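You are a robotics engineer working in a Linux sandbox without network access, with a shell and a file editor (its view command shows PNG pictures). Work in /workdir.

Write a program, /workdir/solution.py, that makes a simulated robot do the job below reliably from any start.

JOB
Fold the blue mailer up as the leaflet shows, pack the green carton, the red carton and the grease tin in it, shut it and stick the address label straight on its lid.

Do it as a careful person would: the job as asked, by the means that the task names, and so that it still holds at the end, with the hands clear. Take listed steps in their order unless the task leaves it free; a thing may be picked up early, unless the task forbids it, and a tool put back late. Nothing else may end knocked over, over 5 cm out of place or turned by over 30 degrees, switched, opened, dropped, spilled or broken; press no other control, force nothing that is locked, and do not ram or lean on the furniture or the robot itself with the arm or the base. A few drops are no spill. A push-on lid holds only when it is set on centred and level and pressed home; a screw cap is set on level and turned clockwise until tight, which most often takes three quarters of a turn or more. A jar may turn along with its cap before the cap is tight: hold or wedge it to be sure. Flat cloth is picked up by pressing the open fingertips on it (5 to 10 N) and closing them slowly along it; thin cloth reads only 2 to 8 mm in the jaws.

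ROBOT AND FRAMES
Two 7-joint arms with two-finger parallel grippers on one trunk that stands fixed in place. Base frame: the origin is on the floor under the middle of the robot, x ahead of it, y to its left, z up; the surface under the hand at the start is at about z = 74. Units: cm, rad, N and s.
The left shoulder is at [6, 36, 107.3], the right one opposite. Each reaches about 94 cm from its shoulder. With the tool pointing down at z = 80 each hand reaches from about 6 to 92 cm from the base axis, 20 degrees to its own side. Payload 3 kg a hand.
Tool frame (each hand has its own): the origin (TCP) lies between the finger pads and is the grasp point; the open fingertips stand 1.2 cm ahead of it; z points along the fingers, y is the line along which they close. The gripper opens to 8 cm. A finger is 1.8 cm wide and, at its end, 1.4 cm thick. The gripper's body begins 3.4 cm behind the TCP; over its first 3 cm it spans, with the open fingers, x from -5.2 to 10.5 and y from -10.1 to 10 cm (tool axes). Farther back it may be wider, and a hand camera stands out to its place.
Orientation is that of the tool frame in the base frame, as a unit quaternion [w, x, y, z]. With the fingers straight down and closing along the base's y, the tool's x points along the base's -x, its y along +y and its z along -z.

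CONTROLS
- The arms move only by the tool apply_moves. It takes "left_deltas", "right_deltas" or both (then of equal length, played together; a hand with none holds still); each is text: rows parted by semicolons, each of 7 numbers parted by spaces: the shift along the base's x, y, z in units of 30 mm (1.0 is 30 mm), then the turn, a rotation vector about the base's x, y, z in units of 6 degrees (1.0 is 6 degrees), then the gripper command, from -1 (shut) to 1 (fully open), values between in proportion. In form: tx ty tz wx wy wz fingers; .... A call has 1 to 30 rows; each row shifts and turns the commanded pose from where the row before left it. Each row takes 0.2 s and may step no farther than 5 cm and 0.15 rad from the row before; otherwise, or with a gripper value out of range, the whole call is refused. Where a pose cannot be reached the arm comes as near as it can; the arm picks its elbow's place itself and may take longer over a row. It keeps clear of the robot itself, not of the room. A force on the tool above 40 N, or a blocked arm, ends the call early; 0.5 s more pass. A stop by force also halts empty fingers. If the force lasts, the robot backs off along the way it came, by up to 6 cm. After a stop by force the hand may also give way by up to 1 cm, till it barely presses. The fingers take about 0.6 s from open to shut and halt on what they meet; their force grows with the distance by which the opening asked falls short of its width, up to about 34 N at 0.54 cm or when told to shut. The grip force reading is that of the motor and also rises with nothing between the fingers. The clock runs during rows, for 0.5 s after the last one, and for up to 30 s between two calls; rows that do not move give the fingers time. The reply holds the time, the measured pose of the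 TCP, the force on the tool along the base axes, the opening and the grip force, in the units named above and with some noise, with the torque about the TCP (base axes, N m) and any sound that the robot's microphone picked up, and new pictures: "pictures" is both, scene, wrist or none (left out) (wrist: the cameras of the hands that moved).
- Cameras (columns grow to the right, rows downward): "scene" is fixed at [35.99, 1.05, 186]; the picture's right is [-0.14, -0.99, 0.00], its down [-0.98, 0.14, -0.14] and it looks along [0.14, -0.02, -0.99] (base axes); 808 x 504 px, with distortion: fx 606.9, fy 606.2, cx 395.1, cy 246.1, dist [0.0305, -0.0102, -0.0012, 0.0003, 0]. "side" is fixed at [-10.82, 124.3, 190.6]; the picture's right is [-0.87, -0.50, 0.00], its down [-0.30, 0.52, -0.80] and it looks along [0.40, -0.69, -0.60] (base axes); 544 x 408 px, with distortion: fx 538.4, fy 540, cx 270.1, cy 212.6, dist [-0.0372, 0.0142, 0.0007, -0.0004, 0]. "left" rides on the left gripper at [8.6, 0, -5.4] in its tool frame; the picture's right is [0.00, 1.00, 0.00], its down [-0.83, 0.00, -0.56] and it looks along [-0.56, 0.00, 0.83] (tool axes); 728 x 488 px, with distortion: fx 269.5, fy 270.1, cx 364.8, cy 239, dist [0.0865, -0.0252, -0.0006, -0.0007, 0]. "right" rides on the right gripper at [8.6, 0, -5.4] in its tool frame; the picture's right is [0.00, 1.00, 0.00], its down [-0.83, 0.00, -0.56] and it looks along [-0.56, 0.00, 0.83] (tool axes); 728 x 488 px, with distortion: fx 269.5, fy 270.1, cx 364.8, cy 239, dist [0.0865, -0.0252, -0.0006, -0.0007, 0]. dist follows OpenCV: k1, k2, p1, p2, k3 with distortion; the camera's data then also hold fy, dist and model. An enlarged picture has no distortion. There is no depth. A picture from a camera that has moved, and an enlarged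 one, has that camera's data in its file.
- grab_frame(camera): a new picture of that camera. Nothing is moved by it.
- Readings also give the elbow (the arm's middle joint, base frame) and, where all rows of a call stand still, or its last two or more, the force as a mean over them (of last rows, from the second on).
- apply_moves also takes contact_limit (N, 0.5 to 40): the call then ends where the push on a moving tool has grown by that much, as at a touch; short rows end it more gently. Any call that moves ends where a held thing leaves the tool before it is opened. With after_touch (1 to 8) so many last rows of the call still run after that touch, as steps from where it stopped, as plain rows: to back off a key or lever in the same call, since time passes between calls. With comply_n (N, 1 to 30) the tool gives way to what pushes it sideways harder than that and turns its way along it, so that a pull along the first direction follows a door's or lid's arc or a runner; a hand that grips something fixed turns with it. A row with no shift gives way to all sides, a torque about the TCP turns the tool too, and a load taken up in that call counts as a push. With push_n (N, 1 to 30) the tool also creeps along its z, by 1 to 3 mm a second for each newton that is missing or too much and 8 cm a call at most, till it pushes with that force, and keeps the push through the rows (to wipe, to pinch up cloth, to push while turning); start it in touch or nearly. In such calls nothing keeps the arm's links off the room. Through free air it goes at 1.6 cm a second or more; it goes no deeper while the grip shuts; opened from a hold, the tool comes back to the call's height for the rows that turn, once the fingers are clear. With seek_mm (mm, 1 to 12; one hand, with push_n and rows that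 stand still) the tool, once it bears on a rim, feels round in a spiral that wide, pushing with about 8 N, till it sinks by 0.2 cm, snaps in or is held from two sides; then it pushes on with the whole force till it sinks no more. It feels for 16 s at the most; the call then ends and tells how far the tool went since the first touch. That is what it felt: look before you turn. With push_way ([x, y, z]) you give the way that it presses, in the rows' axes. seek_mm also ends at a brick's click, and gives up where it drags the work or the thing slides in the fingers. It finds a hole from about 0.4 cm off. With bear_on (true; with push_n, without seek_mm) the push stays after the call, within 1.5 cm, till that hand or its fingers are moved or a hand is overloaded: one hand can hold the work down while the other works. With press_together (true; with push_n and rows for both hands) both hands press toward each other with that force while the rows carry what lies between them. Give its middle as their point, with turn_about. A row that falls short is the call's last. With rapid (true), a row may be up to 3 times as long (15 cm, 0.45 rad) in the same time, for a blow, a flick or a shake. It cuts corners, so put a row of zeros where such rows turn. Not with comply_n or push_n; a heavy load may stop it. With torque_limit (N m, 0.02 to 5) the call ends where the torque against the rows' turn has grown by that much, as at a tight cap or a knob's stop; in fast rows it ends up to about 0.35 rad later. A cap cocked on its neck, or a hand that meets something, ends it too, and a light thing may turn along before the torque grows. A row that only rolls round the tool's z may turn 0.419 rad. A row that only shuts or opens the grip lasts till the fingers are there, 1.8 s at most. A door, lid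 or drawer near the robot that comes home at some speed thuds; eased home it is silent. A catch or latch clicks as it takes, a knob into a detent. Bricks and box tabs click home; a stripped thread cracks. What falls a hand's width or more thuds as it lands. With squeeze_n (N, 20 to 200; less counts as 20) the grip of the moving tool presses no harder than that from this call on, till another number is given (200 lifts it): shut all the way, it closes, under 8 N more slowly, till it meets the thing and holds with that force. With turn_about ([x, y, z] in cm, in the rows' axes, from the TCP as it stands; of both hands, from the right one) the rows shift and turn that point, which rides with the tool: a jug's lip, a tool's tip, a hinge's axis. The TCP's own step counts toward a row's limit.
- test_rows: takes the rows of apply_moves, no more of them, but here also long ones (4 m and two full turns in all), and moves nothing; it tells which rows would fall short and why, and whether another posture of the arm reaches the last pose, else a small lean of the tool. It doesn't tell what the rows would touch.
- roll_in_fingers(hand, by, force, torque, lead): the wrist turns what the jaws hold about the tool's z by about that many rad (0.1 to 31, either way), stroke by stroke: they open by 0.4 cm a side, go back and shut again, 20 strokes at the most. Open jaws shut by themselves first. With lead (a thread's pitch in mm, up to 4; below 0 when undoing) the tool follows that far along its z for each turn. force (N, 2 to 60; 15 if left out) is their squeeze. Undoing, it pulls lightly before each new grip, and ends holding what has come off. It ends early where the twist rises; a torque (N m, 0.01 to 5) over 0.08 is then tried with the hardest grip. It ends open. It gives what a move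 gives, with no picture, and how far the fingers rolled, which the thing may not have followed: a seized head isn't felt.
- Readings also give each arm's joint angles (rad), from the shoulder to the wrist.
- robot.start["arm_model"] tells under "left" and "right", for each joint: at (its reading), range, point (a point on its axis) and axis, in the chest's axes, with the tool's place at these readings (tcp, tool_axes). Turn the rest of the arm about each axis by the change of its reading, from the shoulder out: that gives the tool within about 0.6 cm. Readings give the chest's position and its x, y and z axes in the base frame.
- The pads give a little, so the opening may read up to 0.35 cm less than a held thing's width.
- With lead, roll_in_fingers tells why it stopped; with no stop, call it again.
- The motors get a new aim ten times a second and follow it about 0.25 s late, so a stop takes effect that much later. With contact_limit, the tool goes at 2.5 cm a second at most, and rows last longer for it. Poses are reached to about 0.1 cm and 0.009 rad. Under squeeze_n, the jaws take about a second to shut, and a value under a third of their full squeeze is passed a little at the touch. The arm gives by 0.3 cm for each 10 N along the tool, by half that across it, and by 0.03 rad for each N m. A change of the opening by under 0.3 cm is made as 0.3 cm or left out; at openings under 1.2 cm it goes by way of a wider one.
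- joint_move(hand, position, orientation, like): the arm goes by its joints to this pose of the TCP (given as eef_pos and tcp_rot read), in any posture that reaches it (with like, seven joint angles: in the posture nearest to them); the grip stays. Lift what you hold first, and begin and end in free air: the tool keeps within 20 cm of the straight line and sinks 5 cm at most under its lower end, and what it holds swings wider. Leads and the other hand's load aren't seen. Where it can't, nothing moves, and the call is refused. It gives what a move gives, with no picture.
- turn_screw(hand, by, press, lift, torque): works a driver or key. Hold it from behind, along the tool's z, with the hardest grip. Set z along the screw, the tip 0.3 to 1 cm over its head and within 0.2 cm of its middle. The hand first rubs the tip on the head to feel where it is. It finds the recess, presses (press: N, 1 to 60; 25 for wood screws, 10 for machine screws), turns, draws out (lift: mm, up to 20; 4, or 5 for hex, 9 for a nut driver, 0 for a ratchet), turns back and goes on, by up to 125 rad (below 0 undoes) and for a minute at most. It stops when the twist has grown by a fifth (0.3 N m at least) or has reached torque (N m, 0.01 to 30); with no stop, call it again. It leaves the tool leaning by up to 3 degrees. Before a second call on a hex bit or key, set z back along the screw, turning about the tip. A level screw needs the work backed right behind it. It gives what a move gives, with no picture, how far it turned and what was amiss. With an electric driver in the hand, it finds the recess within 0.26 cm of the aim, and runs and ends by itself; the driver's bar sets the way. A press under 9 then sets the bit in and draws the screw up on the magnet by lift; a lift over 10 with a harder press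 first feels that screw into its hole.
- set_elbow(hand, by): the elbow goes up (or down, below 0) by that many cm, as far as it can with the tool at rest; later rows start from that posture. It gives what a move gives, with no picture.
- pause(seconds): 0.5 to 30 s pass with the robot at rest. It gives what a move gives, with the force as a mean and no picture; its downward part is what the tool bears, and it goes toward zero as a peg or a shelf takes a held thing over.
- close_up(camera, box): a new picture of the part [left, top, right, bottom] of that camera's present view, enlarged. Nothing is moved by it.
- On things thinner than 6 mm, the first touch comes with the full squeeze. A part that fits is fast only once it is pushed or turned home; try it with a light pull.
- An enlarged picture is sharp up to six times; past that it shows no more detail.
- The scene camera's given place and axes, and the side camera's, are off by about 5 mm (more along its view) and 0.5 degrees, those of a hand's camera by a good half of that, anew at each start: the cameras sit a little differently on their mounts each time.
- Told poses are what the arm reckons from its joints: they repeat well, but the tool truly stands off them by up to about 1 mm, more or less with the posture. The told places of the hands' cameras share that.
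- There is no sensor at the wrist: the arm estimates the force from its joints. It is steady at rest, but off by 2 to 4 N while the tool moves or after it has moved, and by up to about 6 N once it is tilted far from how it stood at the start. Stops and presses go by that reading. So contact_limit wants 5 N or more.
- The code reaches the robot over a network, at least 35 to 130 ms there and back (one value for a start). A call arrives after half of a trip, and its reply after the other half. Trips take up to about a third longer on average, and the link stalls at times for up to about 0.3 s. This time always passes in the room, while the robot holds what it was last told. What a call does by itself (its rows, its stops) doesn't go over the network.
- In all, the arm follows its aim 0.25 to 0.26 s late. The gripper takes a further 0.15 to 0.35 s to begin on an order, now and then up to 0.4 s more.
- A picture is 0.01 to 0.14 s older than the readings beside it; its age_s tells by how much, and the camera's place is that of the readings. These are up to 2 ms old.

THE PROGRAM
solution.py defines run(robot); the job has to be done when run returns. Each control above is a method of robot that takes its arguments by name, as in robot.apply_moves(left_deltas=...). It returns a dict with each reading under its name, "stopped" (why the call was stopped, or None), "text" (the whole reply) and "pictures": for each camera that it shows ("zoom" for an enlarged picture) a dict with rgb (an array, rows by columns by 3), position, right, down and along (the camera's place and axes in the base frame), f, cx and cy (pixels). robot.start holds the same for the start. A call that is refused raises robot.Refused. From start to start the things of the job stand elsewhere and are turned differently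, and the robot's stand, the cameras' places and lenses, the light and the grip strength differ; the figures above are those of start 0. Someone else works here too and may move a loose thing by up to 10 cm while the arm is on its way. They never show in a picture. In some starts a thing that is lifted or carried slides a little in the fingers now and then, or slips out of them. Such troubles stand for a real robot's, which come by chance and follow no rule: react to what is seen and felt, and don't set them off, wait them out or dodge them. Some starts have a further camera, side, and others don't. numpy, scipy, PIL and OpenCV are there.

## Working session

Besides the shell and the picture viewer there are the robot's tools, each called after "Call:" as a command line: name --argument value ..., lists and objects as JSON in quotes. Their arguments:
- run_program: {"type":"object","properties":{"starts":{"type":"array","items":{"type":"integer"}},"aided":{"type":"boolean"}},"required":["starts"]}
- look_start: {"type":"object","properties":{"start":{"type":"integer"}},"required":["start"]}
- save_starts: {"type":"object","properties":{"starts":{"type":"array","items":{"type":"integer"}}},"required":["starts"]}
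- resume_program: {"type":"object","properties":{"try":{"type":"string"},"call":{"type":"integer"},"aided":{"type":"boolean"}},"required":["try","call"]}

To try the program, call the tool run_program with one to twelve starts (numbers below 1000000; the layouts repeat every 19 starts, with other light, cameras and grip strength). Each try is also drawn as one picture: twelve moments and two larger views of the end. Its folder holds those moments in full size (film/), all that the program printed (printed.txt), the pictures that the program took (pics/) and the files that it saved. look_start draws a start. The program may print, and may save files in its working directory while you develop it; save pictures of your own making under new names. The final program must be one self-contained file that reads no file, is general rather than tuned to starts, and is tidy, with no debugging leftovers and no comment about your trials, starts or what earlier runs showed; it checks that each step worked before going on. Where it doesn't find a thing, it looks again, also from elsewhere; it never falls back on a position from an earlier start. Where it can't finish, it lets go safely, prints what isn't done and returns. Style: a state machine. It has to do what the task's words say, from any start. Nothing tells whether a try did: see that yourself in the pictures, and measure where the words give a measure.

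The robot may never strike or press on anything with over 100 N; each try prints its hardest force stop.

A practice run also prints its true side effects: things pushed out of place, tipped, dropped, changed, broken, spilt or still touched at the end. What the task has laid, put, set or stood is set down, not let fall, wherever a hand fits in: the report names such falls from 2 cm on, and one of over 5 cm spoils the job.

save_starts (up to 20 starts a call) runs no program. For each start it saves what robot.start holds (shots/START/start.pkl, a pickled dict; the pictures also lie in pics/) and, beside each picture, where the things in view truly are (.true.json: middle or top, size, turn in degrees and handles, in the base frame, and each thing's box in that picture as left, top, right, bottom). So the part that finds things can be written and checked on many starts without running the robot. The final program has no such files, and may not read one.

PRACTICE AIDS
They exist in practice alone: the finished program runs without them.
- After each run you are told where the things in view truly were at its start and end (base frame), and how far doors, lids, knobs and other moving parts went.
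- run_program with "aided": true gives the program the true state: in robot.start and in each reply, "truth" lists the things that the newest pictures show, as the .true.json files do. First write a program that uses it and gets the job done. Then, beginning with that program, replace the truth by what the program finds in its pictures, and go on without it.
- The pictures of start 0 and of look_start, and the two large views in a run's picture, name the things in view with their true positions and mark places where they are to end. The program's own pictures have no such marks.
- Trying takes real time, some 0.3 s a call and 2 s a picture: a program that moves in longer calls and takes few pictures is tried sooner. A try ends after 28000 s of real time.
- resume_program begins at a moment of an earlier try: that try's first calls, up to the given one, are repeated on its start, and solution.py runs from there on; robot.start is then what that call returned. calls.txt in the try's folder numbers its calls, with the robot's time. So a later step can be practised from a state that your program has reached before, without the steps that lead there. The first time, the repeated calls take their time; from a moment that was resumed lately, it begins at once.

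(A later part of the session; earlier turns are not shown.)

View /workdir/v/m1.png

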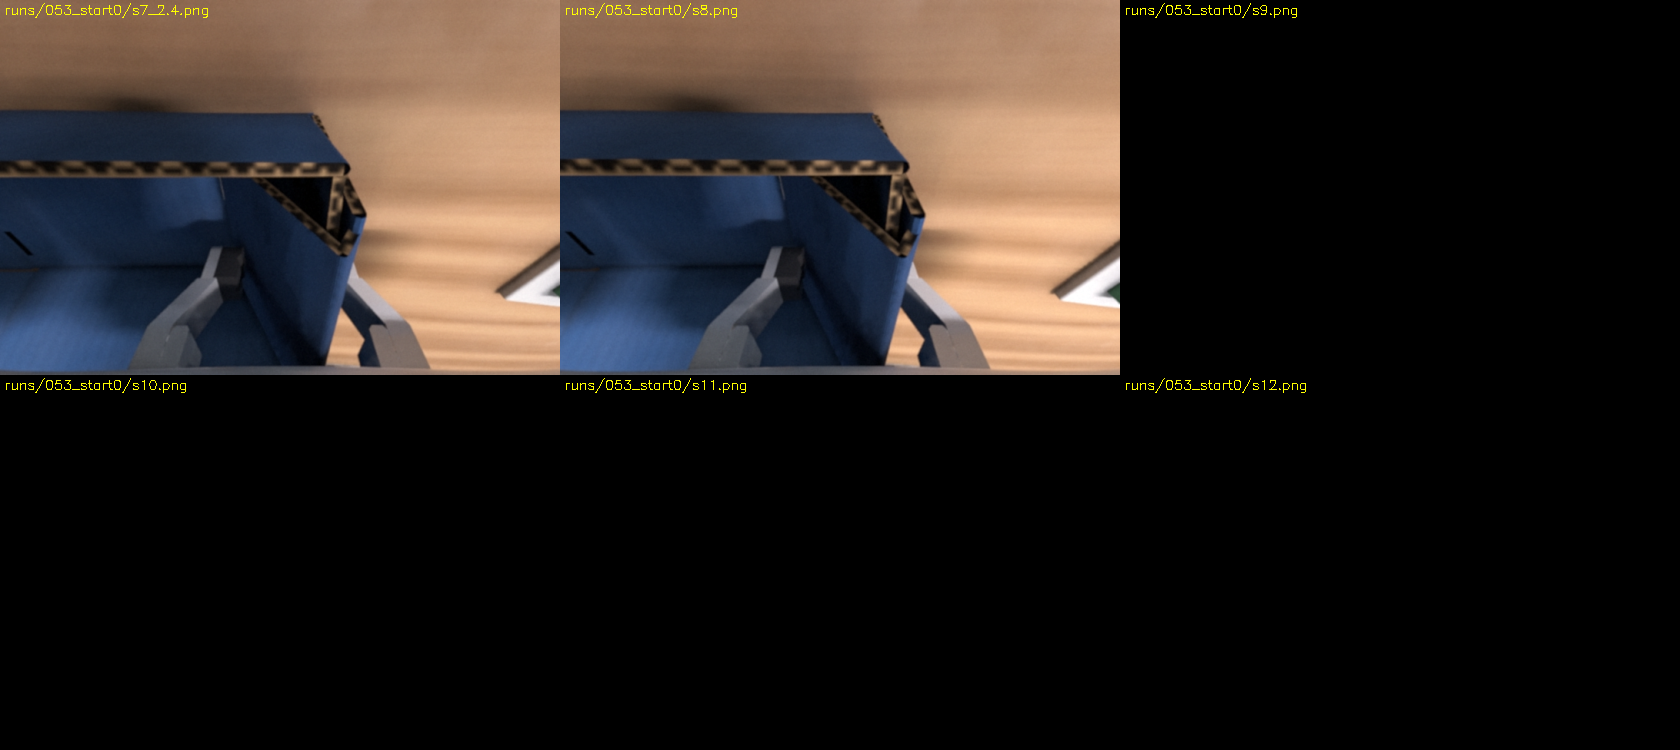

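```bash
cd /workdir; ls; ls dev; wc -l dev/*.py; cat dev/b.sh; cat dev/lib.py
```

```text
dev
pics
runs
shots
solution.py
start0
v
b.sh
c1.py
e1.py
e10.py
e11.py
e12.py
e13.py
e14.py
e15.py
e16.py
e17.py
e18.py
e19.py
e2.py
e20.py
e3.py
e4.py
e5.py
e6.py
e7.py
e8.py
e9.py
geo.py
geo1.py
last.sh
lay.py
lib.py
mont.py
st.py
vis.py
   10 dev/c1.py
   19 dev/e1.py
   29 dev/e10.py
    9 dev/e11.py
   33 dev/e12.py
   37 dev/e13.py
   12 dev/e14.py
   11 dev/e15.py
   20 dev/e16.py
   22 dev/e17.py
    9 dev/e18.py
    7 dev/e19.py
   19 dev/e2.py
    8 dev/e20.py
   22 dev/e3.py
   27 dev/e4.py
   27 dev/e5.py
   34 dev/e6.py
   29 dev/e7.py
   35 dev/e8.py
   25 dev/e9.py
   98 dev/geo.py
   20 dev/geo1.py
   18 dev/lay.py
  162 dev/lib.py
   15 dev/mont.py
  139 dev/st.py
   15 dev/vis.py
  911 total
#!/bin/bash
cat /workdir/dev/lib.py /workdir/dev/geo.py "$@" > /workdir/solution.py
import re, numpy as np, json, cv2, time
from scipy.spatial.transform import Rotation as Rot
np.set_printoptions(precision=2,suppress=True,linewidth=200)
LOG=open('log.txt','w')
def log(*a):
    print(*a,file=LOG); LOG.flush()
def save(name,p):
    cv2.imwrite(name+'.png',p['rgb'][:,:,::-1])
    json.dump({k:(v.tolist() if hasattr(v,'tolist') else v) for k,v in p.items() if k!='rgb'},open(name+'.json','w'))
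def q2R(q): return Rot.from_quat([q[1],q[2],q[3],q[0]]).as_matrix()
def R2q(R):
    q=Rot.from_matrix(R).as_quat(); return [float(q[3]),float(q[0]),float(q[1]),float(q[2])]
def rv(v): return Rot.from_rotvec(v).as_matrix()
def Rx(d): return rv([np.radians(d),0,0])
def Ry(d): return rv([0,np.radians(d),0])
def Rz(d): return rv([0,0,np.radians(d)])
def unit(v): v=np.array(v,float); return v/np.linalg.norm(v)
def frame(z,x=None,y=None):
    z=unit(z)
    if x is not None:
        y=unit(np.cross(z,x)); x=np.cross(y,z)
    else:
        x=unit(np.cross(y,z)); y=np.cross(z,x)
    return np.array([x,y,z]).T
DOWN=np.array([[-1,0,0],[0,1,0],[0,0,-1.]])
A=lambda *a: np.array(a,float)
def split(R,h):
    z=R[:,2]; ax=np.cross([0,0,-1.],z); n=np.linalg.norm(ax); t=ax/max(n,1e-9)*np.arctan2(n,-z[2])
    Q=rv(-t)@R@DOWN.T
    c=np.radians(75 if h=='right' else -75)
    return A(t[0],t[1],(np.arctan2(Q[1,0],Q[0,0])-c+np.pi)%(2*np.pi)-np.pi+c)
def join(a): return rv([a[0],a[1],0])@rv([0,0,a[2]])@DOWN
class Halt(Exception): pass
class Bot:
    strict=True; joints=False
    def __init__(s,robot):
        s.r=robot; s.s=dict(robot.start); s.n=0
        s.cmd={h:s.pose(h) for h in('left','right')}
        s.g={h:(0 if s.s[h+'_grip_force']>12 else s.s[h+'_opening']) for h in('left','right')}
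        s.truth={}
        s.upd(robot.start)
    def upd(s,r):
        s.s.update({k:v for k,v in r.items()})
        for t in r.get('truth') or []: s.truth[t['name']]=t
    def pose(s,h): return np.array(s.s[h+'_eef_pos'],float),q2R(s.s[h+'_tcp_rot'])
    def call(s,name,**k):
        r=getattr(s.r,name)(**k); s.n+=1; s.upd(r); return r
    def move(s,step=3.0,ang=0.12,**k):
        """left=[(p,R,opening[,nrows]),...]"""
        paths={h:k.pop(h) for h in('left','right') if h in k}
        for h in paths:
            if isinstance(paths[h],tuple): paths[h]=[paths[h]]
        n=max(len(p) for p in paths.values())
        cur={h:s.cmd[h] for h in paths}; g=dict(s.g); seq={h:[] for h in paths}
        for i in range(n):
            m=1; tg={}
            for h,pa in paths.items():
                w=pa[min(i,len(pa)-1)]
                p=cur[h][0] if w[0] is None else np.array(w[0],float)
                R=cur[h][1] if len(w)<2 or w[1] is None else w[1]
                if len(w)>2 and w[2] is not None: g[h]=w[2]
                a0=split(cur[h][1],h); da=split(R,h)-a0
                wv=max(Rot.from_matrix(join(a0+da*(t+.05))@join(a0+da*t).T).magnitude() for t in(0,.5,.95))*20
                m=max(m,int(np.ceil(np.linalg.norm(p-cur[h][0])/step-1e-6)),int(np.ceil(np.linalg.norm(wv)/ang-1e-6)))
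                if len(w)>3 and i<len(pa): m=max(m,w[3])
                tg[h]=(p,R,(a0,da))
            for h,(p,R,wv) in tg.items():
                for j in range(1,m+1):
                    seq[h].append((cur[h][0]+(p-cur[h][0])*j/m, join(wv[0]+wv[1]*j/m), g[h]))
                cur[h]=(p,R)
        N=len(next(iter(seq.values())))
        a=-30
        while a+30<N:
            a+=30
            args=dict(k)
            for h in paths:
                p0,R0=s.cmd[h]; rows=[]
                for p,R,gg in seq[h][a:a+30]:
                    w=np.round(Rot.from_matrix(R@R0.T).as_rotvec(),4); R=rv(w)@R0; p=p0+np.round(p-p0,2)
                    rows.append(' '.join('%.5f'%x for x in list((p-p0)/3)+list(np.degrees(w)/6)+[min(1,max(-1,gg/4-1))]))
                    p0,R0=p,R; s.g[h]=gg
                s.cmd[h]=(p0,R0); args[h+'_deltas']=';'.join(rows)
            r=s.call('apply_moves',**args)
            ex=[l for l in r['text'].split('\n') if not l.startswith(('left_','right_','chest','clock','stopped','stops so far')) and 'joints allow' not in l]
            log('#%d t=%.1f'%(s.n,r['clock']),*['| %s e%.2f F%d,%d,%d o%.2f el%d,%d'%(h[0],np.linalg.norm(np.array(r[h+'_eef_pos'])-s.cmd[h][0]),*np.round(r[h+'_force']),r[h+'_opening'],*r[h+'_elbow'][:2])+(' j'+','.join('%.1f'%x for x in r[h+'_joint angles']) if s.joints else '') for h in paths],(r['stopped'] or '')[:95],*[e[-130:] for e in ex])
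            if 'left the tool' in (r['stopped'] or ''):
                for h in paths: s.cmd[h]=s.pose(h)
                a+=int(re.search(r'row (\d+)',r['stopped']).group(1))-31; continue
            s.bad=bool(r['stopped']) or 'out of reach' in r['text'] or any(np.linalg.norm(s.pose(h)[0]-s.cmd[h][0])>.45+.035*np.linalg.norm(r[h+'_force']) for h in paths)
            if s.bad:
                for h in paths: s.cmd[h]=s.pose(h)
                if s.strict and not k.get('contact_limit'): raise Halt()
                break
        return r
    def snap(s,cam,name=None):
        p=s.call('grab_frame',camera=cam)['pictures'][cam]
        if name: save(name,p)
        return p
    def zoom(s,cam,box,name=None):
        p=s.call('close_up',camera=cam,box=[int(x) for x in box])['pictures']['zoom']
        if name: save(name,p)
        return p
    def zoom_at(s,cam,P,rad,name=None):
        c=s.r.start['pictures'][cam] if cam in s.r.start.get('pictures',{}) and cam in('scene','side') else None
        if c is None:
            if cam in('scene','side'):
                if not hasattr(s,'c_'+cam): setattr(s,'c_'+cam,s.snap(cam))
                c=getattr(s,'c_'+cam)
            else:
                p,R=s.pose(cam); c=dict(position=p+R@A(8.6,0,-5.4),right=R@A(0,1,0),down=R@A(-.83,0,-.56),along=R@A(-.56,0,.83),f=269.5,cx=364.8,cy=239,rgb=np.zeros((488,728)))
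        d=np.array(P)-c['position']; z=d@c['along']; x=c['cx']+c['f']*(d@c['right'])/z; y=c['cy']+c['f']*(d@c['down'])/z; r=c['f']*rad/z
        H,W=c['rgb'].shape[:2]
        return s.zoom(cam,[max(0,x-r*1.4),max(0,y-r),min(W,x+r*1.4),min(H,y+r)],name)
PIV={'back wall':(0,5.66),'front wall':(0,-5.66),'left outer wall':(-9.83,0),'right outer wall':(9.83,0)}
FLAT={'back wall':(0,5.66),'front wall':(0,-5.66),'left outer wall':(-9.83,0),'right outer wall':(9.83,0),
 'left inner wall':(-17.41,0),'right inner wall':(17.41,0),'left wall top':(-16.73,0),'right wall top':(16.73,0),'lid':(0,12.59),'tuck flap':(0,23.53),
 'left back ear':(-9.48,9.19),'right back ear':(9.48,9.19),'left front ear':(-9.48,-9.19),'right front ear':(9.48,-9.19),'left lid wing':(-8.7,17.9),'right lid wing':(8.7,17.9)}
class Fr:
    def __init__(s,x,y,yaw,z=74.0): s.o=A(x,y,z); s.R=Rz(yaw); s.yaw=yaw
    def p(s,*a): return s.o+s.R@(A(*a) if len(a)==3 else np.array(a[0],float))
    def inv(s,p): return s.R.T@(np.array(p)-s.o)
    def tip(s,tip,R,g=None,n=1,off=(0,0,1.2)):
        """waypoint that puts the tool point off at tip (mailer frame)"""
        Rb=s.R@R
        return (s.p(tip)-Rb@A(*off),Rb,g,n)
def truth_frame(b,flat=False):
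    m=b.truth['blue mailer']; P=[(0,0)]; Q=[m['centre'][:2]]
    for n,uv in (FLAT if flat else PIV).items():
        t=b.truth.get('blue mailer '+n)
        if t: P.append(uv); Q.append(t['pivot'][:2])
    P=np.array(P,float);Q=np.array(Q,float); a=P-P.mean(0); c=Q-Q.mean(0)
    w=30.0
    yaw=np.degrees(np.arctan2((a[:,0]*c[:,1]-a[:,1]*c[:,0]).sum()+w*np.sin(np.radians(m['yaw'])),(a*c).sum()+w*np.cos(np.radians(m['yaw']))))
    o=Q.mean(0)-Rz(yaw)[:2,:2]@P.mean(0)
    return Fr(o[0],o[1],yaw)
SHORT={'back wall':'B','front wall':'F','left outer wall':'Lo','right outer wall':'Ro','left inner wall':'Li','right inner wall':'Ri','left wall top':'Lt','right wall top':'Rt','lid':'lid','tuck flap':'tuck','left back ear':'LB','right back ear':'RB','left front ear':'LF','right front ear':'RF','left lid wing':'Lw','right lid wing':'Rw'}
def state(b,cams=('scene',),name=None,tag=''):
    b.truth={}
    for c in cams: b.snap(c,name and name+'_'+c)
    m=b.truth.get('blue mailer')
    log('   STATE',tag,name or '',m and (m['centre'],m['yaw'],m['tilt']),' '.join('%s=%g'%(SHORT[n],b.truth['blue mailer '+n]['now']) for n in SHORT if 'blue mailer '+n in b.truth and abs(b.truth['blue mailer '+n]['now'])>0.4))
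# hand orientations in the mailer frame, named for the side that the camera stands on
def H(cam,lean=(0,0)):
    x={'F':A(0,-1,0),'B':A(0,1,0),'L':A(-1,0,0),'R':A(1,0,0)}[cam]
    R=frame(A(0,0,-1),x=x)
    return Ry(lean[0])@Rx(-lean[1])@R
def tipof(b,M,h,off=(0,0,1.2)): return M.inv(b.pose(h)[0]+b.pose(h)[1]@A(*off))
def angs(b): return ' '.join('%s=%g'%(SHORT[n],b.truth['blue mailer '+n]['now']) for n in SHORT if 'blue mailer '+n in b.truth and abs(b.truth['blue mailer '+n]['now'])>0.4)
def peek(b,cam,name=None,tag='',at=None,rad=10):
    b.truth={}
    if at is None: b.snap(cam,name)
    else: b.zoom_at(cam,at,rad,name)
    m=b.truth.get('blue mailer')
    log('      >>',name or '',tag,m and (m['centre'],m['yaw'],m['tilt']),angs(b))
sin=lambda d: np.sin(np.radians(d))
cos=lambda d: np.cos(np.radians(d))

def run(robot):
    b=Bot(robot)
    try: main(b)
    except Halt:
        log('HALT'); peek(b,'scene','halt')
```

```bash
cd /workdir; cat dev/geo.py; cat dev/st.py
```

```text
# ---- panel model (flat coordinates, cm)
CARD=.3
def _mir(P): return [(-u,v) for u,v in P]
def _sym(P): return P+_mir(P)[::-1]
PANEL={'floor':(None,None,None,_sym([(9.83,-5.66),(9.83,5.66)])),
 'F':('floor',(0,-5.66),(0,-1),_sym([(9.58,-5.66),(9.58,-12.56)])),
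 'B':('floor',(0,5.66),(0,1),_sym([(9.58,5.66),(9.58,12.6)])),
 'lid':('B',(0,12.59),(0,1),_sym([(8.8,12.59),(8.8,23.58)])),
 'tuck':('lid',(0,23.53),(0,1),_sym([(8.26,23.53),(8.26,27.7),(7.6,29.2),(6.1,29.88)]))}
for _s,_n in((1,'R'),(-1,'L')):
    _m=(lambda P:P) if _s>0 else _mir
    PANEL[_n+'o']=('floor',(9.83*_s,0),(_s,0),_m([(9.83,-5.8),(16.85,-5.8),(16.85,5.8),(9.83,5.8)]))
    PANEL[_n+'t']=(_n+'o',(16.73*_s,0),(_s,0),_m([(16.73,-5.42),(17.41,-5.4),(17.41,5.4),(16.73,5.42)]))
    PANEL[_n+'i']=(_n+'t',(17.41*_s,0),(_s,0),_m([(17.41,-5.4),(24.16,-5.1),(24.16,5.1),(17.41,5.4)]))
    PANEL[_n+'F']=('F',(9.48*_s,0),(_s,0),_m([(9.48,-12.38),(12.3,-12.2),(14.8,-10.8),(14.8,-6.35),(14.35,-5.96),(9.48,-5.96)]))
    PANEL[_n+'B']=('B',(9.48*_s,0),(_s,0),_m([(9.48,12.38),(12.3,12.2),(14.8,10.8),(14.8,6.35),(14.35,5.96),(9.48,5.96)]))
    PANEL[_n+'w']=('lid',(8.7*_s,0),(_s,0),_m([(8.7,12.83),(9.7,12.95),(10.7,13.35),(11.8,14.05),(12.9,15.1),(13.9,16.3),(14.72,17.5),(14.72,20.8),(8.7,22.93)]))
UP=A(0,0,1)
def placed(name,ang):
    """R,t that take flat coordinates of this panel to the mailer frame"""
    par,piv,out,_=PANEL[name]
    if par is None: return np.eye(3),np.zeros(3)
    R,t=placed(par,ang); p=A(*piv,CARD/2)
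    Q=rv(np.cross(A(*out,0),UP)*np.radians(ang.get(name,0)))
    return R@Q,t+R@(p-Q@p)
def spot(name,ang,u,v,z=0):
    R,t=placed(name,ang); return R@A(u,v,z)+t
def finger_pts(g,sides):
    z=np.arange(1.28,-2.6,-.1)
    hx=np.interp(-z,[-1.28,-.93,.67,2.57],[.55,.87,.87,1.0]); th=np.interp(-z,[.67,2.57],[1.45,2.8])
    return np.array([[sx*hx[i],s*(g/2+k*th[i]),z[i]] for i in range(len(z)) for s in sides for sx in(-1,1) for k in(0,1)])
def touch(name,ang,R,g,sides,w,r,L,gap=0):
    """TCP (mailer frame) at which the fingers touch the outer face; the tip's nearest corner is r from the hinge, its middle at w along it"""
    _,piv,out,_=PANEL[name]; out=A(*out,0); al=np.abs(np.cross(out,UP))
    Q,t=placed(name,ang); P=finger_pts(g,sides)@R.T@Q   # flat coordinates, relative to the TCP
    n=4*len(sides); pr=A(*piv,0)@out
    rad=P@out; a=r-rad[:n].min(); rad=rad+a
    p=out*(pr+a)+al*(w-(P[:n]@al).mean()); ext=np.array(PANEL[name][3])@al[:2]; k=(P+p)@al
    p=p-UP*(P[(rad<=L)&(k>=ext.min())&(k<=ext.max()),2].max()+gap)
    return Q@p+t
def hand_pts(g):
    def box(x,y,z,s=.6):
        G=np.stack(np.meshgrid(*[np.linspace(a,b,max(2,int((b-a)/s)+1)) for a,b in(x,y,z)],indexing='ij'),-1)
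        m=np.ones(G.shape[:3],bool); m[1:-1,1:-1,1:-1]=False; return G[m]
    a=np.linspace(0,6.28,40)
    return {'finger':finger_pts(g,(1,-1)),'body':box((-2.2,2.2),(-10.2,10.2),(-11,-3.4)),'block':box((-5.3,-2.2),(-1.5,1.5),(-9.2,-4.6)),
      'cam':np.vstack([box((7.4,11.1),(-2.2,2.2),(-9.5,-6.3)),box((8.5,9.8),(-2.2,2.2),(-6.3,-5.2)),box((2,8),(-1,1),(-11.5,-9.5))]),
      'link7':np.array([[4.6*np.cos(t),4.6*np.sin(t),z] for t in a for z in np.arange(-26,-11,1.)])}
def dist_panel(name,ang,P):
    R,t=placed(name,ang); q=(P-t)@R; poly=np.array(PANEL[name][3]); a=poly; e=np.roll(poly,-1,0)-a
    d=q[:,None,:2]-a; k=np.clip((d*e).sum(-1)/(e*e).sum(-1),0,1); de=np.linalg.norm(d-k[...,None]*e,axis=-1).min(1)
    cr=e[:,0]*d[...,1]-e[:,1]*d[...,0]; ins=(cr>=0).all(1)|(cr<=0).all(1)
    return np.hypot(np.where(ins,0,de),np.maximum(0,np.abs(q[:,2]-.15)-.15))
def clear(p,R,g,ang,lim=1.0):
    out=[]
    for part,P in hand_pts(g).items():
        P=P@R.T+p
        if P[:,2].min()<lim and part!='finger': out.append('%s-table %.1f'%(part,P[:,2].min()))
        for n in PANEL:
            d=dist_panel(n,ang,P).min()
            if d<lim: out.append('%s-%s %.1f'%(part,n,d))
    return ' '.join(out)
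def hand(az,lean=0,roll=0):
    """tool down, camera toward azimuth az (0 = +u, -90 = front); lean toward the camera; roll leans toward az+90"""
    return Rz(az)@Rx(-roll)@Ry(lean)@frame(A(0,0,-1),x=A(1,0,0))
def wp(M,p,R,g=None,n=1): return (M.p(p),M.R@R,g,n)
def down(f,z0,zend): # slow approach
    n=int(np.ceil((z0+.4-zend)/.05))
    return [f(z0+3),f(z0+.9),f(z0+.4,3),f(z0+.4,1),f(zend,n)]
def apart(w1,w2):
    from scipy.spatial import cKDTree
    a=hand_pts(w1[2]); c=hand_pts(w2[2]); best=(99,)
    for n,P in a.items():
        T=cKDTree(P@w1[1].T+w1[0])
        for m,Q in c.items():
            best=min(best,(round(T.query(Q@w2[1].T+w2[0])[0].min(),1),n,m))
    return best
def extent(w):
    P=np.vstack(list(hand_pts(w[2]).values()))@w[1].T+w[0]
    return 'u<%.1f(z<8) u<%.1f(z<3)'%(max(P[P[:,2]<8,0],default=0),max(P[P[:,2]<3,0],default=0))
def tilt(az,out=0,front=0):
    """tool down, camera toward az; the hand leans toward +u by out and toward the front by front"""
    return rv(np.radians([front,out,0]))@hand(az)
def room(p,R,g,ang,names,skip=()):
    best=(9,'')
    for part,P in hand_pts(g).items():
        P=P@R.T+p
        if part!='finger':
            m=P[:,0]>25.5
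            if m.any(): best=min(best,(P[m,2].min()-2.4,part+'-goods'))
            best=min(best,(P[:,2].min(),part+'-table'))
        for n in names:
            if (part,n) not in skip: best=min(best,(dist_panel(n,ang,P).min(),part+'-'+n))
    return best
_hp=hand_pts; _HP={}
def hand_pts(g):
    if g not in _HP: _HP[g]=_hp(g)
    return _HP[g]
EDGES={0:28.5,1:25.5,2:38,3:24,4:29.5,5:29,6:43.5,7:34,8:40,9:29,10:40,11:25.5,12:39.5,13:39.5,14:34.5,15:39,16:34,17:34.5,18:40}
CENTRES=[(46.0,2.7),(43.3,-1),(50.7,-6.4),(35.5,7.5),(41.6,-3.1),(46.9,9.5),(56.3,16.5),(51,11.7),(56.4,8.1),(46,3.1),(56.6,-2.1),(38,4.2),(55.1,-4.8),(52.3,-2),(51.8,-2.1),(58.1,-3),(47.3,5.5),(46.3,6.4),(51.8,-6.1)]
class Fm:
    def __init__(s,x,y,yaw,side=1,z=74.0):
        s.o=A(x,y,z); s.yaw=yaw; s.s=side; s.R=Rz(yaw)@np.diag([side,1,1]); s.T=np.diag([1,side,1])
        s.work,s.aid=('right','left') if side>0 else ('left','right')
    def side(s,side): return Fm(s.o[0],s.o[1],s.yaw,side,s.o[2])
    def p(s,*a): return s.o+s.R@(A(*a) if len(a)==3 else np.array(a[0],float))
    def inv(s,p): return s.R.T@(np.array(p)-s.o)
    def wp(s,w): return (s.p(w[0]),s.R@w[1]@s.T)+tuple(w[2:])
def tip(p,R,g=None,n=1,off=(0,0,1.28)): return (np.array(p,float)-R@A(*off),R,g,n)
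def go(b,M,work=None,aid=None,**k):
    for h,ws in ((M.work,work),(M.aid,aid)):
        if ws is not None: k[h]=[M.wp(w) for w in ([ws] if isinstance(ws,tuple) else ws)]
    return b.move(**k)
def where(b,M,h,off=(0,0,1.28)):
    p,R=b.pose(h); return M.inv(p+R@M.T@A(*off))
HOME={'left':(A(62,46,98),Rz(-90)@hand(180)),'right':(A(62,-46,98),Rz(-90)@hand(0))}
def park(b,*hs):
    hs=hs or ('left','right')
    b.move(**{h:HOME[h] for h in hs},step=4.5,ang=.14)
    for h in hs:
        j=b.s[h+'_joint angles']
        if abs(j[2])>.3 or abs(j[4])>.3:
            r=b.call('joint_move',hand=h,position=list(HOME[h][0]),orientation=R2q(HOME[h][1]),like=[-.2,.25,0,2.1,0,.8,-1.75])
            log('joint_move t=%.1f'%r['clock'],h,np.array(j),np.array(r[h+'_joint angles']),np.array(r[h+'_eef_pos'])-b.cmd[h][0])
def find(b,side=1,name=None,flat=False):
    b.truth={}; b.snap('scene',name); F=truth_frame(b,flat)
    log('   FIND',F.o,round(F.yaw,1),angs(b))
    return Fm(F.o[0],F.o[1],F.yaw,side)
def push_to_edge(b,M,edge):
    need=(M.p(6.5,-12.56,0)[0]-edge+3.2)/M.R[0,1]
    log('need',need)
    if need<.7: return
    off=(0,1.45,1.28)
    f=lambda s,v,z,n=1: tip((18.5*s,v,z),hand(90+90*s),0,n,(0,-1.45*s,1.28))
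    f=lambda s,v,z,n=1: tip((18.5*s,v+1.45,z),hand(90-90*s),0,n)
    go(b,M,f(1,6.5,10),f(-1,6.5,10))
    go(b,M,down(lambda z,n=1:f(1,6.5,z,n),0,-.15),down(lambda z,n=1:f(-1,6.5,z,n),0,-.15))
    z=[where(b,M,h)[2]+.07 for h in(M.work,M.aid)]; log(z)
    n=int(need/.4)+3
    go(b,M,*[[f(s,6.5,zz,2),f(s,5.35-need,zz,n),f(s,6-need,.3,2),f(s,6-need,10)] for s,zz in zip((1,-1),z)])
def press(b,M,u,v,az,lean,depth=.45,g=8,z=.3,**k):
    R=hand(az,lean); d=A(cos(az),sin(az),0); off=((.55 if lean<5 else .85)*np.sign(lean),0,1.28); z0=z-.15*(abs(lean)>5)
    f=lambda zz,n=1: tip(A(u,v,zz)+d*np.sign(lean)*.25*min(0,zz-z0),R,g,n,off)
    go(b,M,aid=[f(12)],**k)
    go(b,M,aid=down(f,z0,z0-.15-depth))
    return [f(z0+.5,3),f(12)]
def front_wall(b,M):
    up=press(b,M,-2.5,1.9,90,22,work=tip((6.5,-16,6),hand(-90,17),0))
    def f(t,ln,r,n=3,gap=0):
        R=hand(-90,ln); return (touch('F',{'F':t},R,0,(1,-1),6.5,r,6.9,gap),R,0,n)
    R=hand(-90,17)
    e=lambda t,d,n=3,back=0: tip(A(6.5,-5.66-6.9*cos(t)-back,6.9*sin(t)),R,0,n,(-.87,0,1.28-d))
    go(b,M,[e(0,-3,1,2),e(0,1.9,2,1),e(0,1.9,2,.3),e(8,1.7,4),e(20,1.45,3),e(30,1.25),e(45,1.0)]); peek(b,M.aid)
    go(b,M,[e(60,1.2)]+[f(t,ln,5.5,3) for t,ln in ((75,22),(90,25),(110,30),(125,30),(135,30),(139,30))]); peek(b,M.aid)
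    b.call('pause',seconds=15)
    go(b,M,[f(t,ln,5.5,2) for t,ln in ((120,30),(100,25),(85,20),(70,15))]+[tip((8,-10,12),hand(-90,5))])
    go(b,M,tip((16,-5,18),hand(-45)),up)
    peek(b,M.aid,None,'rest')
def grip_pose(F,lean=25,u=-6.0,r=5.5):
    R=Rx(90-F)@hand(180,lean)
    return spot('F',{'F':F},u,-5.66-r,.15),R
def grip_front(b,M,F,lean=25,u=-6.0,**k):
    p,R=grip_pose(F,lean,u)
    go(b,M,aid=[(p+A(0,0,9),R,4)],**k)
    go(b,M,aid=[(p+A(0,0,3),R,4),(p,R,4,3),(p,R,0,5)])
    return p,R
def carry(b,M,N,p,R,h=3.5):
    go(b,M,aid=(p+A(0,0,h),R,0,4))
    go(b,N,aid=[(p+A(0,0,h),R,0),(p+A(0,0,.5),R,0,3),(p,R,0,4)],step=2,ang=.06)
def let_go(b,M,p,R,**k):
    go(b,M,aid=(p,R,3.5)); peek(b,'scene')
    go(b,M,aid=[(p-R[:,2]*3,R,3.5,3),(p+A(0,0,9),R,3.5)],**k)
def turned(w,Q,c,d=(0,0,0)):
    c=np.array(c,float); return (c+Q@(w[0]-c)+A(*d),Q@w[1])+tuple(w[2:])
def swing(p,R,t,F0,F,n=2):
    """grip on the front wall with the floor raised by t about the back crease"""
    w=turned((p,R,0,n),Rx(F0-F),(0,-5.66,.15))
    return turned(w,Rx(-t),(0,5.66,.15))
def elbow(b,*hs):
    for h in hs:
        r=b.call('set_elbow',hand=h,by=40); log('elbow t=%.1f'%r['clock'],h,r[h+'_elbow'],np.array(r[h+'_joint angles']),np.array(r[h+'_eef_pos'])-b.cmd[h][0])
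def back_crease(b,M,p,R,F0=81):
    up=press(b,M.side(-M.s),-6.5,9.3,90,22,g=3)
    sw=lambda ts: [swing(p,R,t,F0,F0-t*.35) for t in ts]
    go(b,M,aid=sw((5,12,20,30,40,50,60,70,77,83))); peek(b,'scene','L')
    b.call('pause',seconds=10)
    go(b,M,aid=sw((72,60,50,44)))
    go(b,M.side(-M.s),aid=up+[tip((-20,18,25),hand(180),0)])
    go(b,M,aid=sw((35,25,15,5,0))); peek(b,'scene','Lrest')
def back_wall(b,M,p,R):
    W=hand(0,12)
    def f(t,n=2,r=4.0,gap=0):
        return (touch('tuck',{'B':t,'lid':np.interp(t,(40,80),(0,12)),'tuck':3},W,0,(1,-1),3,r,6.35,gap),W,0,n)
    go(b,M,[tip((8,27,24),W,0),f(36,2,5,1),f(42,3,5)])
    let_go(b,M,p,R)
    up=press(b,M,-20.5,0,180,10,depth=.6); peek(b,'scene','held2')
    for ts in((50,60,70,85),(95,105,115),(125,132,137)):
        go(b,M,[f(t,r=np.interp(t,(42,90),(5,3.6))) for t in ts]); peek(b,M.aid)
    b.call('pause',seconds=15); peek(b,'scene','over')
    go(b,M,[f(t) for t in (125,110,95,80,70,62)]+[tip((6,17,28),W)])
    go(b,M,tip((24,10,28),hand(0)),up); peek(b,'scene','rest')
def ears(b,M,F=81,B=79):
    def f(e,n=2,gap=0):
        az,out,fr,dB,r=[np.interp(e,(0,20,35,50,65,90,140),x) for x in((-10,-35,-55,-75,-90,-90,-90),(28,25,21,15,10,8,5),(5,10,10,10,8,5,3),(2,9,10,10,8,3,-4),(4,4,4,4,3.8,3.5,3.5))]
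        R=tilt(az,out,fr); return (touch('RB',{'B':B+dB,'RB':e},R,8,(1,),9.4,r,5.3,gap),R,8,n)
    w=f(0,3,1.2)
    go(b,M,[(w[0]+A(7,0,12),w[1],8),(w[0]+A(4,0,2),w[1],8),w]); peek(b,'scene','e0')
    go(b,M,[f(e) for e in (0,20,35,50,65,90,110,125,140)]); peek(b,M.aid,'e2')
    b.call('pause',seconds=5)
    w=f(72)
    go(b,M,[f(110),f(90),w,(w[0]+A(1,-4,8),hand(-90),8)]); peek(b,M.aid,'e3')
    R=hand(-90)
    f=lambda e,n=2,gap=0: (touch('RF',{'F':F,'RF':e},R,8,(1,),-9.0,3.3,5.3,gap),R,8,n)
    w=f(0,3,1)
    go(b,M,[(w[0]+A(0,0,7),R,8),w]+[f(e) for e in (0,20,40,60,80,100,120,140)]); peek(b,M.aid,'e4')
    b.call('pause',seconds=5)
    w=f(65)
    go(b,M,[f(110),f(85),w,(w[0]+A(1,0,12),R,8)]); peek(b,M.aid,'e5')
def side_wall(b,M,p,R):
    def f(o,fo,ro,r,g=0,n=2,gap=0):
        W=hand(-90,0,ro); return (touch('Ri',{'Ro':o,'Rt':fo/2,'Ri':fo/2},W,g,(1,),0,r,6.75,gap),W,g,n)
    lift=lambda k,n=2: turned((p,R,0,n),Rx(12*max(k,0))@Ry(-4*max(k,0)),p,(0,0,7*k))
    W=hand(-90,0,25); e=lambda u,z,n=2: tip((u,-1,z),W,0,n,(0,1.45,1.28))
    go(b,M,e(28,16),[lift(.3,3),lift(1,5)]); peek(b,'scene','s0')
    go(b,M,[e(26,3.6),e(23.2,3.3,4)]); peek(b,M.work,'s1')
    go(b,M,[e(23.1,3.3,3),e(22.8,3.3,3),e(22.4,3.3,3),e(22.2,3.3,3)],[lift(k) for k in (.6,.3,.1,-.02)]); peek(b,M.work,'s2')
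    go(b,M,[f(*a) for a in((30,14,25,4.8),(40,14,25,4.8),(52,14,25,4.8),(65,14,25,4.8),(78,14,20,4.7),(90,15,15,4.5))]); peek(b,M.work,'s3')
    go(b,M,f(90,20,15,4.5,5.4,5))
    go(b,M,[f(90,fo,15,4.7,5.4) for fo in (35,50,65,80)]); peek(b,M.work,'s4')
    def o(u,z,ro,g,n=3): return tip((u,0,z),hand(-90,0,ro),g,n,(0,-g/2,1.28))
    go(b,M,[o(10.6,6.2,15,5.4),o(10.4,4.5,12,5.4)]); peek(b,M.work,'s5')
    go(b,M,[o(10.3,3.1,0,5.4,4)]); peek(b,M.work,'s6')
    for gs in((4.8,4.2,3.6),(3,2.4),(1.8,)):
        go(b,M,[o(10.1,3.1,0,g) for g in gs]); peek(b,M.work,'s7_%g'%gs[-1])
    go(b,M,o(10.0,3.1,0,1.0)[:2]+(0,)); peek(b,M.work,'s8')
    go(b,M,o(10.0,3.1,0,1.0)[:2]+(4,)); peek(b,M.work,'s9')
    go(b,M,o(11.5,14,0,4)); peek(b,M.work,'s10')
```

```bash
cd /workdir; ls runs | tail -8; cat runs/053*/log.txt; cat dev/e19.py dev/e20.py; ls runs/053*; ls runs/052*; cat runs/052*/log.txt
```

```text
046_start0
047_start0
048_start0
049_start0
050_start0
051_start0
052_start0
053_start0
#1 t=240.9 | l e0.14 F1,-4,2 o3.78 el26,22 
      >> s7_3.6  ([58.3, 2.7, 74.1], -90.0, 0) B=67.9 F=81.3 Lo=89.1 Li=107.2 Lt=37.6 LB=89.1 LF=89.3 RF=-1
#3 t=242.8 | l e0.39 F0,-8,3 o3.49 el26,22 
      >> s7_2.4  ([58.2, 3.0, 74.1], -89.0, 0) B=68 F=81.1 Lo=89.3 Li=111.2 Lt=35.2 LB=89.2 LF=89.4 RF=-1
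#5 t=244.1 | l e0.52 F-1,-12,2 o3.49 el26,22 
      >> s7_1.8  ([58.2, 3.1, 74.2], -89.0, 0) B=68.1 F=80.9 Lo=89.4 Li=111.6 Lt=34.7 LB=89.2 LF=89.4 RF=-1
#7 t=245.0 | l e0.66 F-2,-15,4 o3.47 el26,23 
      >> s8  ([58.2, 3.3, 74.2], -89.0, 0) B=68.1 F=80.8 Lo=89.4 Li=111.7 Lt=34.6 LB=89.2 LF=89.4 RF=-1
['clock: 245.0', "left joints allow a turn about the tool's z of: [4.712, -2.094]"]
#9 t=247.8 | l e1.10 F0,-2,1 o4.01 el26,23  ch, approached as far as the arm can: row 1 (row 1: the arm can't take that pose from this posture; short by 0.0 cm and 0.052 rad)
HALT
      >> halt  ([58.2, 3.0, 74.1], -89.0, 0) B=68.2 F=81.1 Lo=89.1 Li=106.7 Lt=35.1 LB=89.1 LF=89.3 RF=-1
def main(b):
    b.joints=True
    park(b); N=find(b,-1)
    p,R=grip_front(b,N,81,15,-5.5)
    M=Fm(58.5,2.7,-90,-1); carry(b,N,M,p,R,1.5); peek(b,'scene')
    ears(b,M,B=74)
    side_wall(b,M,p,R)
def main(b):
    M=Fm(58.5,2.7,-90,-1)
    def o(u,z,ro,g,n=3): return tip((u,0,z),hand(-90,0,ro),g,n,(0,-g/2,1.28))
    for gs in((4.8,4.2,3.6),(3,2.4),(1.8,)):
        go(b,M,[o(10.1,3.1,0,g) for g in gs]); peek(b,M.work,'s7_%g'%gs[-1])
    r=go(b,M,o(10.0,3.1,0,1.0)[:2]+(0,)); peek(b,M.work,'s8'); log([l for l in r['text'].split('\n') if not l.startswith(('left_','right_','chest'))])
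    go(b,M,o(10.0,3.1,0,1.0)[:2]+(4,)); peek(b,M.work,'s9')
    go(b,M,o(11.5,14,0,4)); peek(b,M.work,'s10'); peek(b,M.aid,'s11'); peek(b,'scene','s12')
calls.txt
film
film.png
halt.json
halt.png
log.txt
pics
printed.txt
s7_1.8.json
s7_1.8.png
s7_2.4.json
s7_2.4.png
s7_3.6.json
s7_3.6.png
s8.json
s8.png
solution.py
calls.txt
e0.json
e0.png
e2.json
e2.png
e3.json
e3.png
e4.json
e4.png
e5.json
e5.png
film
film.png
halt.json
halt.png
log.txt
pics
printed.txt
s0.json
s0.png
s1.json
s1.png
s2.json
s2.png
s3.json
s3.png
s4.json
s4.png
s5.json
s5.png
s6.json
s6.png
solution.py
#1 t=175.4 | l e0.05 F0,1,-3 o7.96 el19,38 j-0.1,0.2,-0.1,2.1,0.0,0.9,-1.8 | r e0.10 F0,0,0 o0.00 el19,-37 j0.1,0.2,-0.3,2.1,0.1,0.9,-1.8 
   FIND [47.5  2.7 74. ] -90.0 LB=-1.2 Rw=0.5
#3 t=179.4 | r e0.07 F1,0,0 o4.00 el14,-28 j0.6,0.1,0.2,2.6,0.4,0.1,-1.2 
#4 t=182.8 | r e0.03 F0,0,0 o0.27 el22,-24 j0.5,0.4,0.4,2.6,0.6,-0.1,-1.4 
#5 t=185.0 | r e0.08 F0,2,0 o0.27 el20,-24 j0.5,0.4,0.3,2.6,0.6,-0.1,-1.4 
#6 t=188.2 | r e0.09 F-1,1,0 o0.27 el25,-24 j0.5,0.5,0.2,2.3,0.5,0.1,-1.4 
      >>   ([58.4, 2.7, 74.2], -90.0, 0) B=74 F=81 lid=1 RB=-1.2 LF=-1 RF=-1 Rw=0.5
#8 t=192.1 | l e0.06 F0,3,0 o7.96 el34,33 j0.0,0.8,0.2,1.7,0.6,0.6,-1.8 
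      >> e0  ([58.4, 2.7, 74.2], -90.0, 0) B=72.4 F=81.1 LB=-1.2 RB=-1.2 RF=-1
#10 t=197.3 | l e0.05 F-2,1,-1 o7.94 el26,21 j0.7,0.6,-0.3,2.1,0.6,0.5,-0.0 
      >> e2  ([58.4, 2.7, 74.2], -90.0, 0) B=69.7 F=80.9 LB=141 LF=-1 RF=-1
#13 t=205.6 | l e0.07 F0,0,-1 o7.96 el20,26 j0.8,0.3,-0.5,2.3,0.3,0.6,0.1 
      >> e3  ([58.4, 2.7, 74.2], -90.0, 0) F=81 LB=79.5 LF=-1 RF=-1
#15 t=210.7 | l e0.04 F0,2,0 o7.94 el23,21 j0.8,0.5,-0.4,2.2,0.4,0.5,0.1 
      >> e4  ([58.4, 2.7, 74.2], -90.0, 0) F=81.1 LB=79.4 LF=134.2 RF=-1
#18 t=219.2 | l e0.04 F-1,0,-3 o7.96 el17,29 j0.9,0.2,-0.6,2.4,0.2,0.7,0.2 
      >> e5  ([58.4, 2.7, 74.2], -90.0, 0) B=67.8 F=81 RB=-1.2 LF=77.4 RF=-1
#20 t=221.6 | l e0.04 F1,0,-1 o0.00 el20,32 j0.5,0.2,-0.6,2.3,0.8,0.8,-0.6 | r e0.14 F1,2,-1 o0.27 el22,-26 j0.4,0.4,0.3,2.4,0.5,-0.1,-1.5 
      >> s0  ([59.0, 3.3, 79.8], -89.0, 21) B=67.9 F=48.4 Ro=0.7 RB=-1.2 LF=77.4 RF=-1
#22 t=224.2 | l e0.40 F1,9,-2 o0.00 el27,28 j0.5,0.5,-0.4,2.2,1.1,0.7,-0.8 
      >> s1  ([58.9, 2.8, 79.6], -89.0, 21) B=67.9 F=48.9 Lo=0.7 Ro=0.7 LF=77.4 RF=-1
#24 t=227.3 | l e0.10 F-1,5,-2 o0.00 el27,27 j0.5,0.5,-0.4,2.2,1.1,0.7,-0.8 | r e0.21 F1,-3,6 o0.29 el25,-24 j0.5,0.5,0.2,2.3,0.5,0.1,-1.4 
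      >> s2  ([58.6, 2.5, 74.1], -91.0, 0) B=68 F=80.4 Lo=11.8 Ro=0.6 Li=10.1 Lt=10.6 LF=77.3 RF=-1
#26 t=230.4 | l e0.06 F0,3,-2 o0.00 el21,24 j0.8,0.4,-0.5,2.2,0.7,0.6,-0.2 
      >> s3  ([58.4, 2.7, 74.2], -90.0, 0) F=80.7 Lo=90.3 Ro=0.5 Li=6.1 Lt=6.9 LB=90.2 LF=89.9 RF=-1
#28 t=232.2 | l e0.11 F1,0,-1 o5.38 el21,25 j0.8,0.4,-0.5,2.2,0.7,0.6,-0.2 
#29 t=234.3 | l e0.11 F-1,3,2 o5.38 el23,21 j0.8,0.5,-0.4,2.1,0.8,0.6,-0.2 
      >> s4  ([58.4, 2.7, 74.1], -90.0, 0) B=68.2 F=80.8 Lo=91.8 Li=14.4 Lt=58.5 LB=100.8 LF=100.4 RF=-1
#31 t=236.2 | l e0.14 F0,1,3 o5.38 el24,20 j0.8,0.6,-0.4,2.1,0.8,0.6,-0.2 
      >> s5  ([58.3, 2.7, 74.1], -90.0, 0) B=68 F=80.9 Lo=89.9 Li=57.1 Lt=56.2 LB=95.7 LF=89.6 RF=-1
#33 t=238.4 | l e0.16 F0,0,2 o5.38 el26,22 j0.7,0.6,-0.2,2.1,0.2,0.5,0.3 
      >> s6  ([58.3, 2.8, 74.2], -90.0, 0) B=67.9 F=81 Lo=89.7 Li=87.3 Lt=46.7 LB=92.2 LF=89.5 RF=-1
#35 t=240.7 | l e0.43 F0,0,1 o4.30 el26,22 j0.7,0.6,-0.2,2.1,0.2,0.5,0.3 stopped in row 6 (left hand): the held thing left the tool; the commanded pose is now the measu
HALT
      >> halt  ([58.3, 2.7, 74.1], -90.0, 0) B=67.8 F=81.1 Lo=88.8 Li=101 Lt=39.6 LB=89 LF=89.3 RF=-1
```

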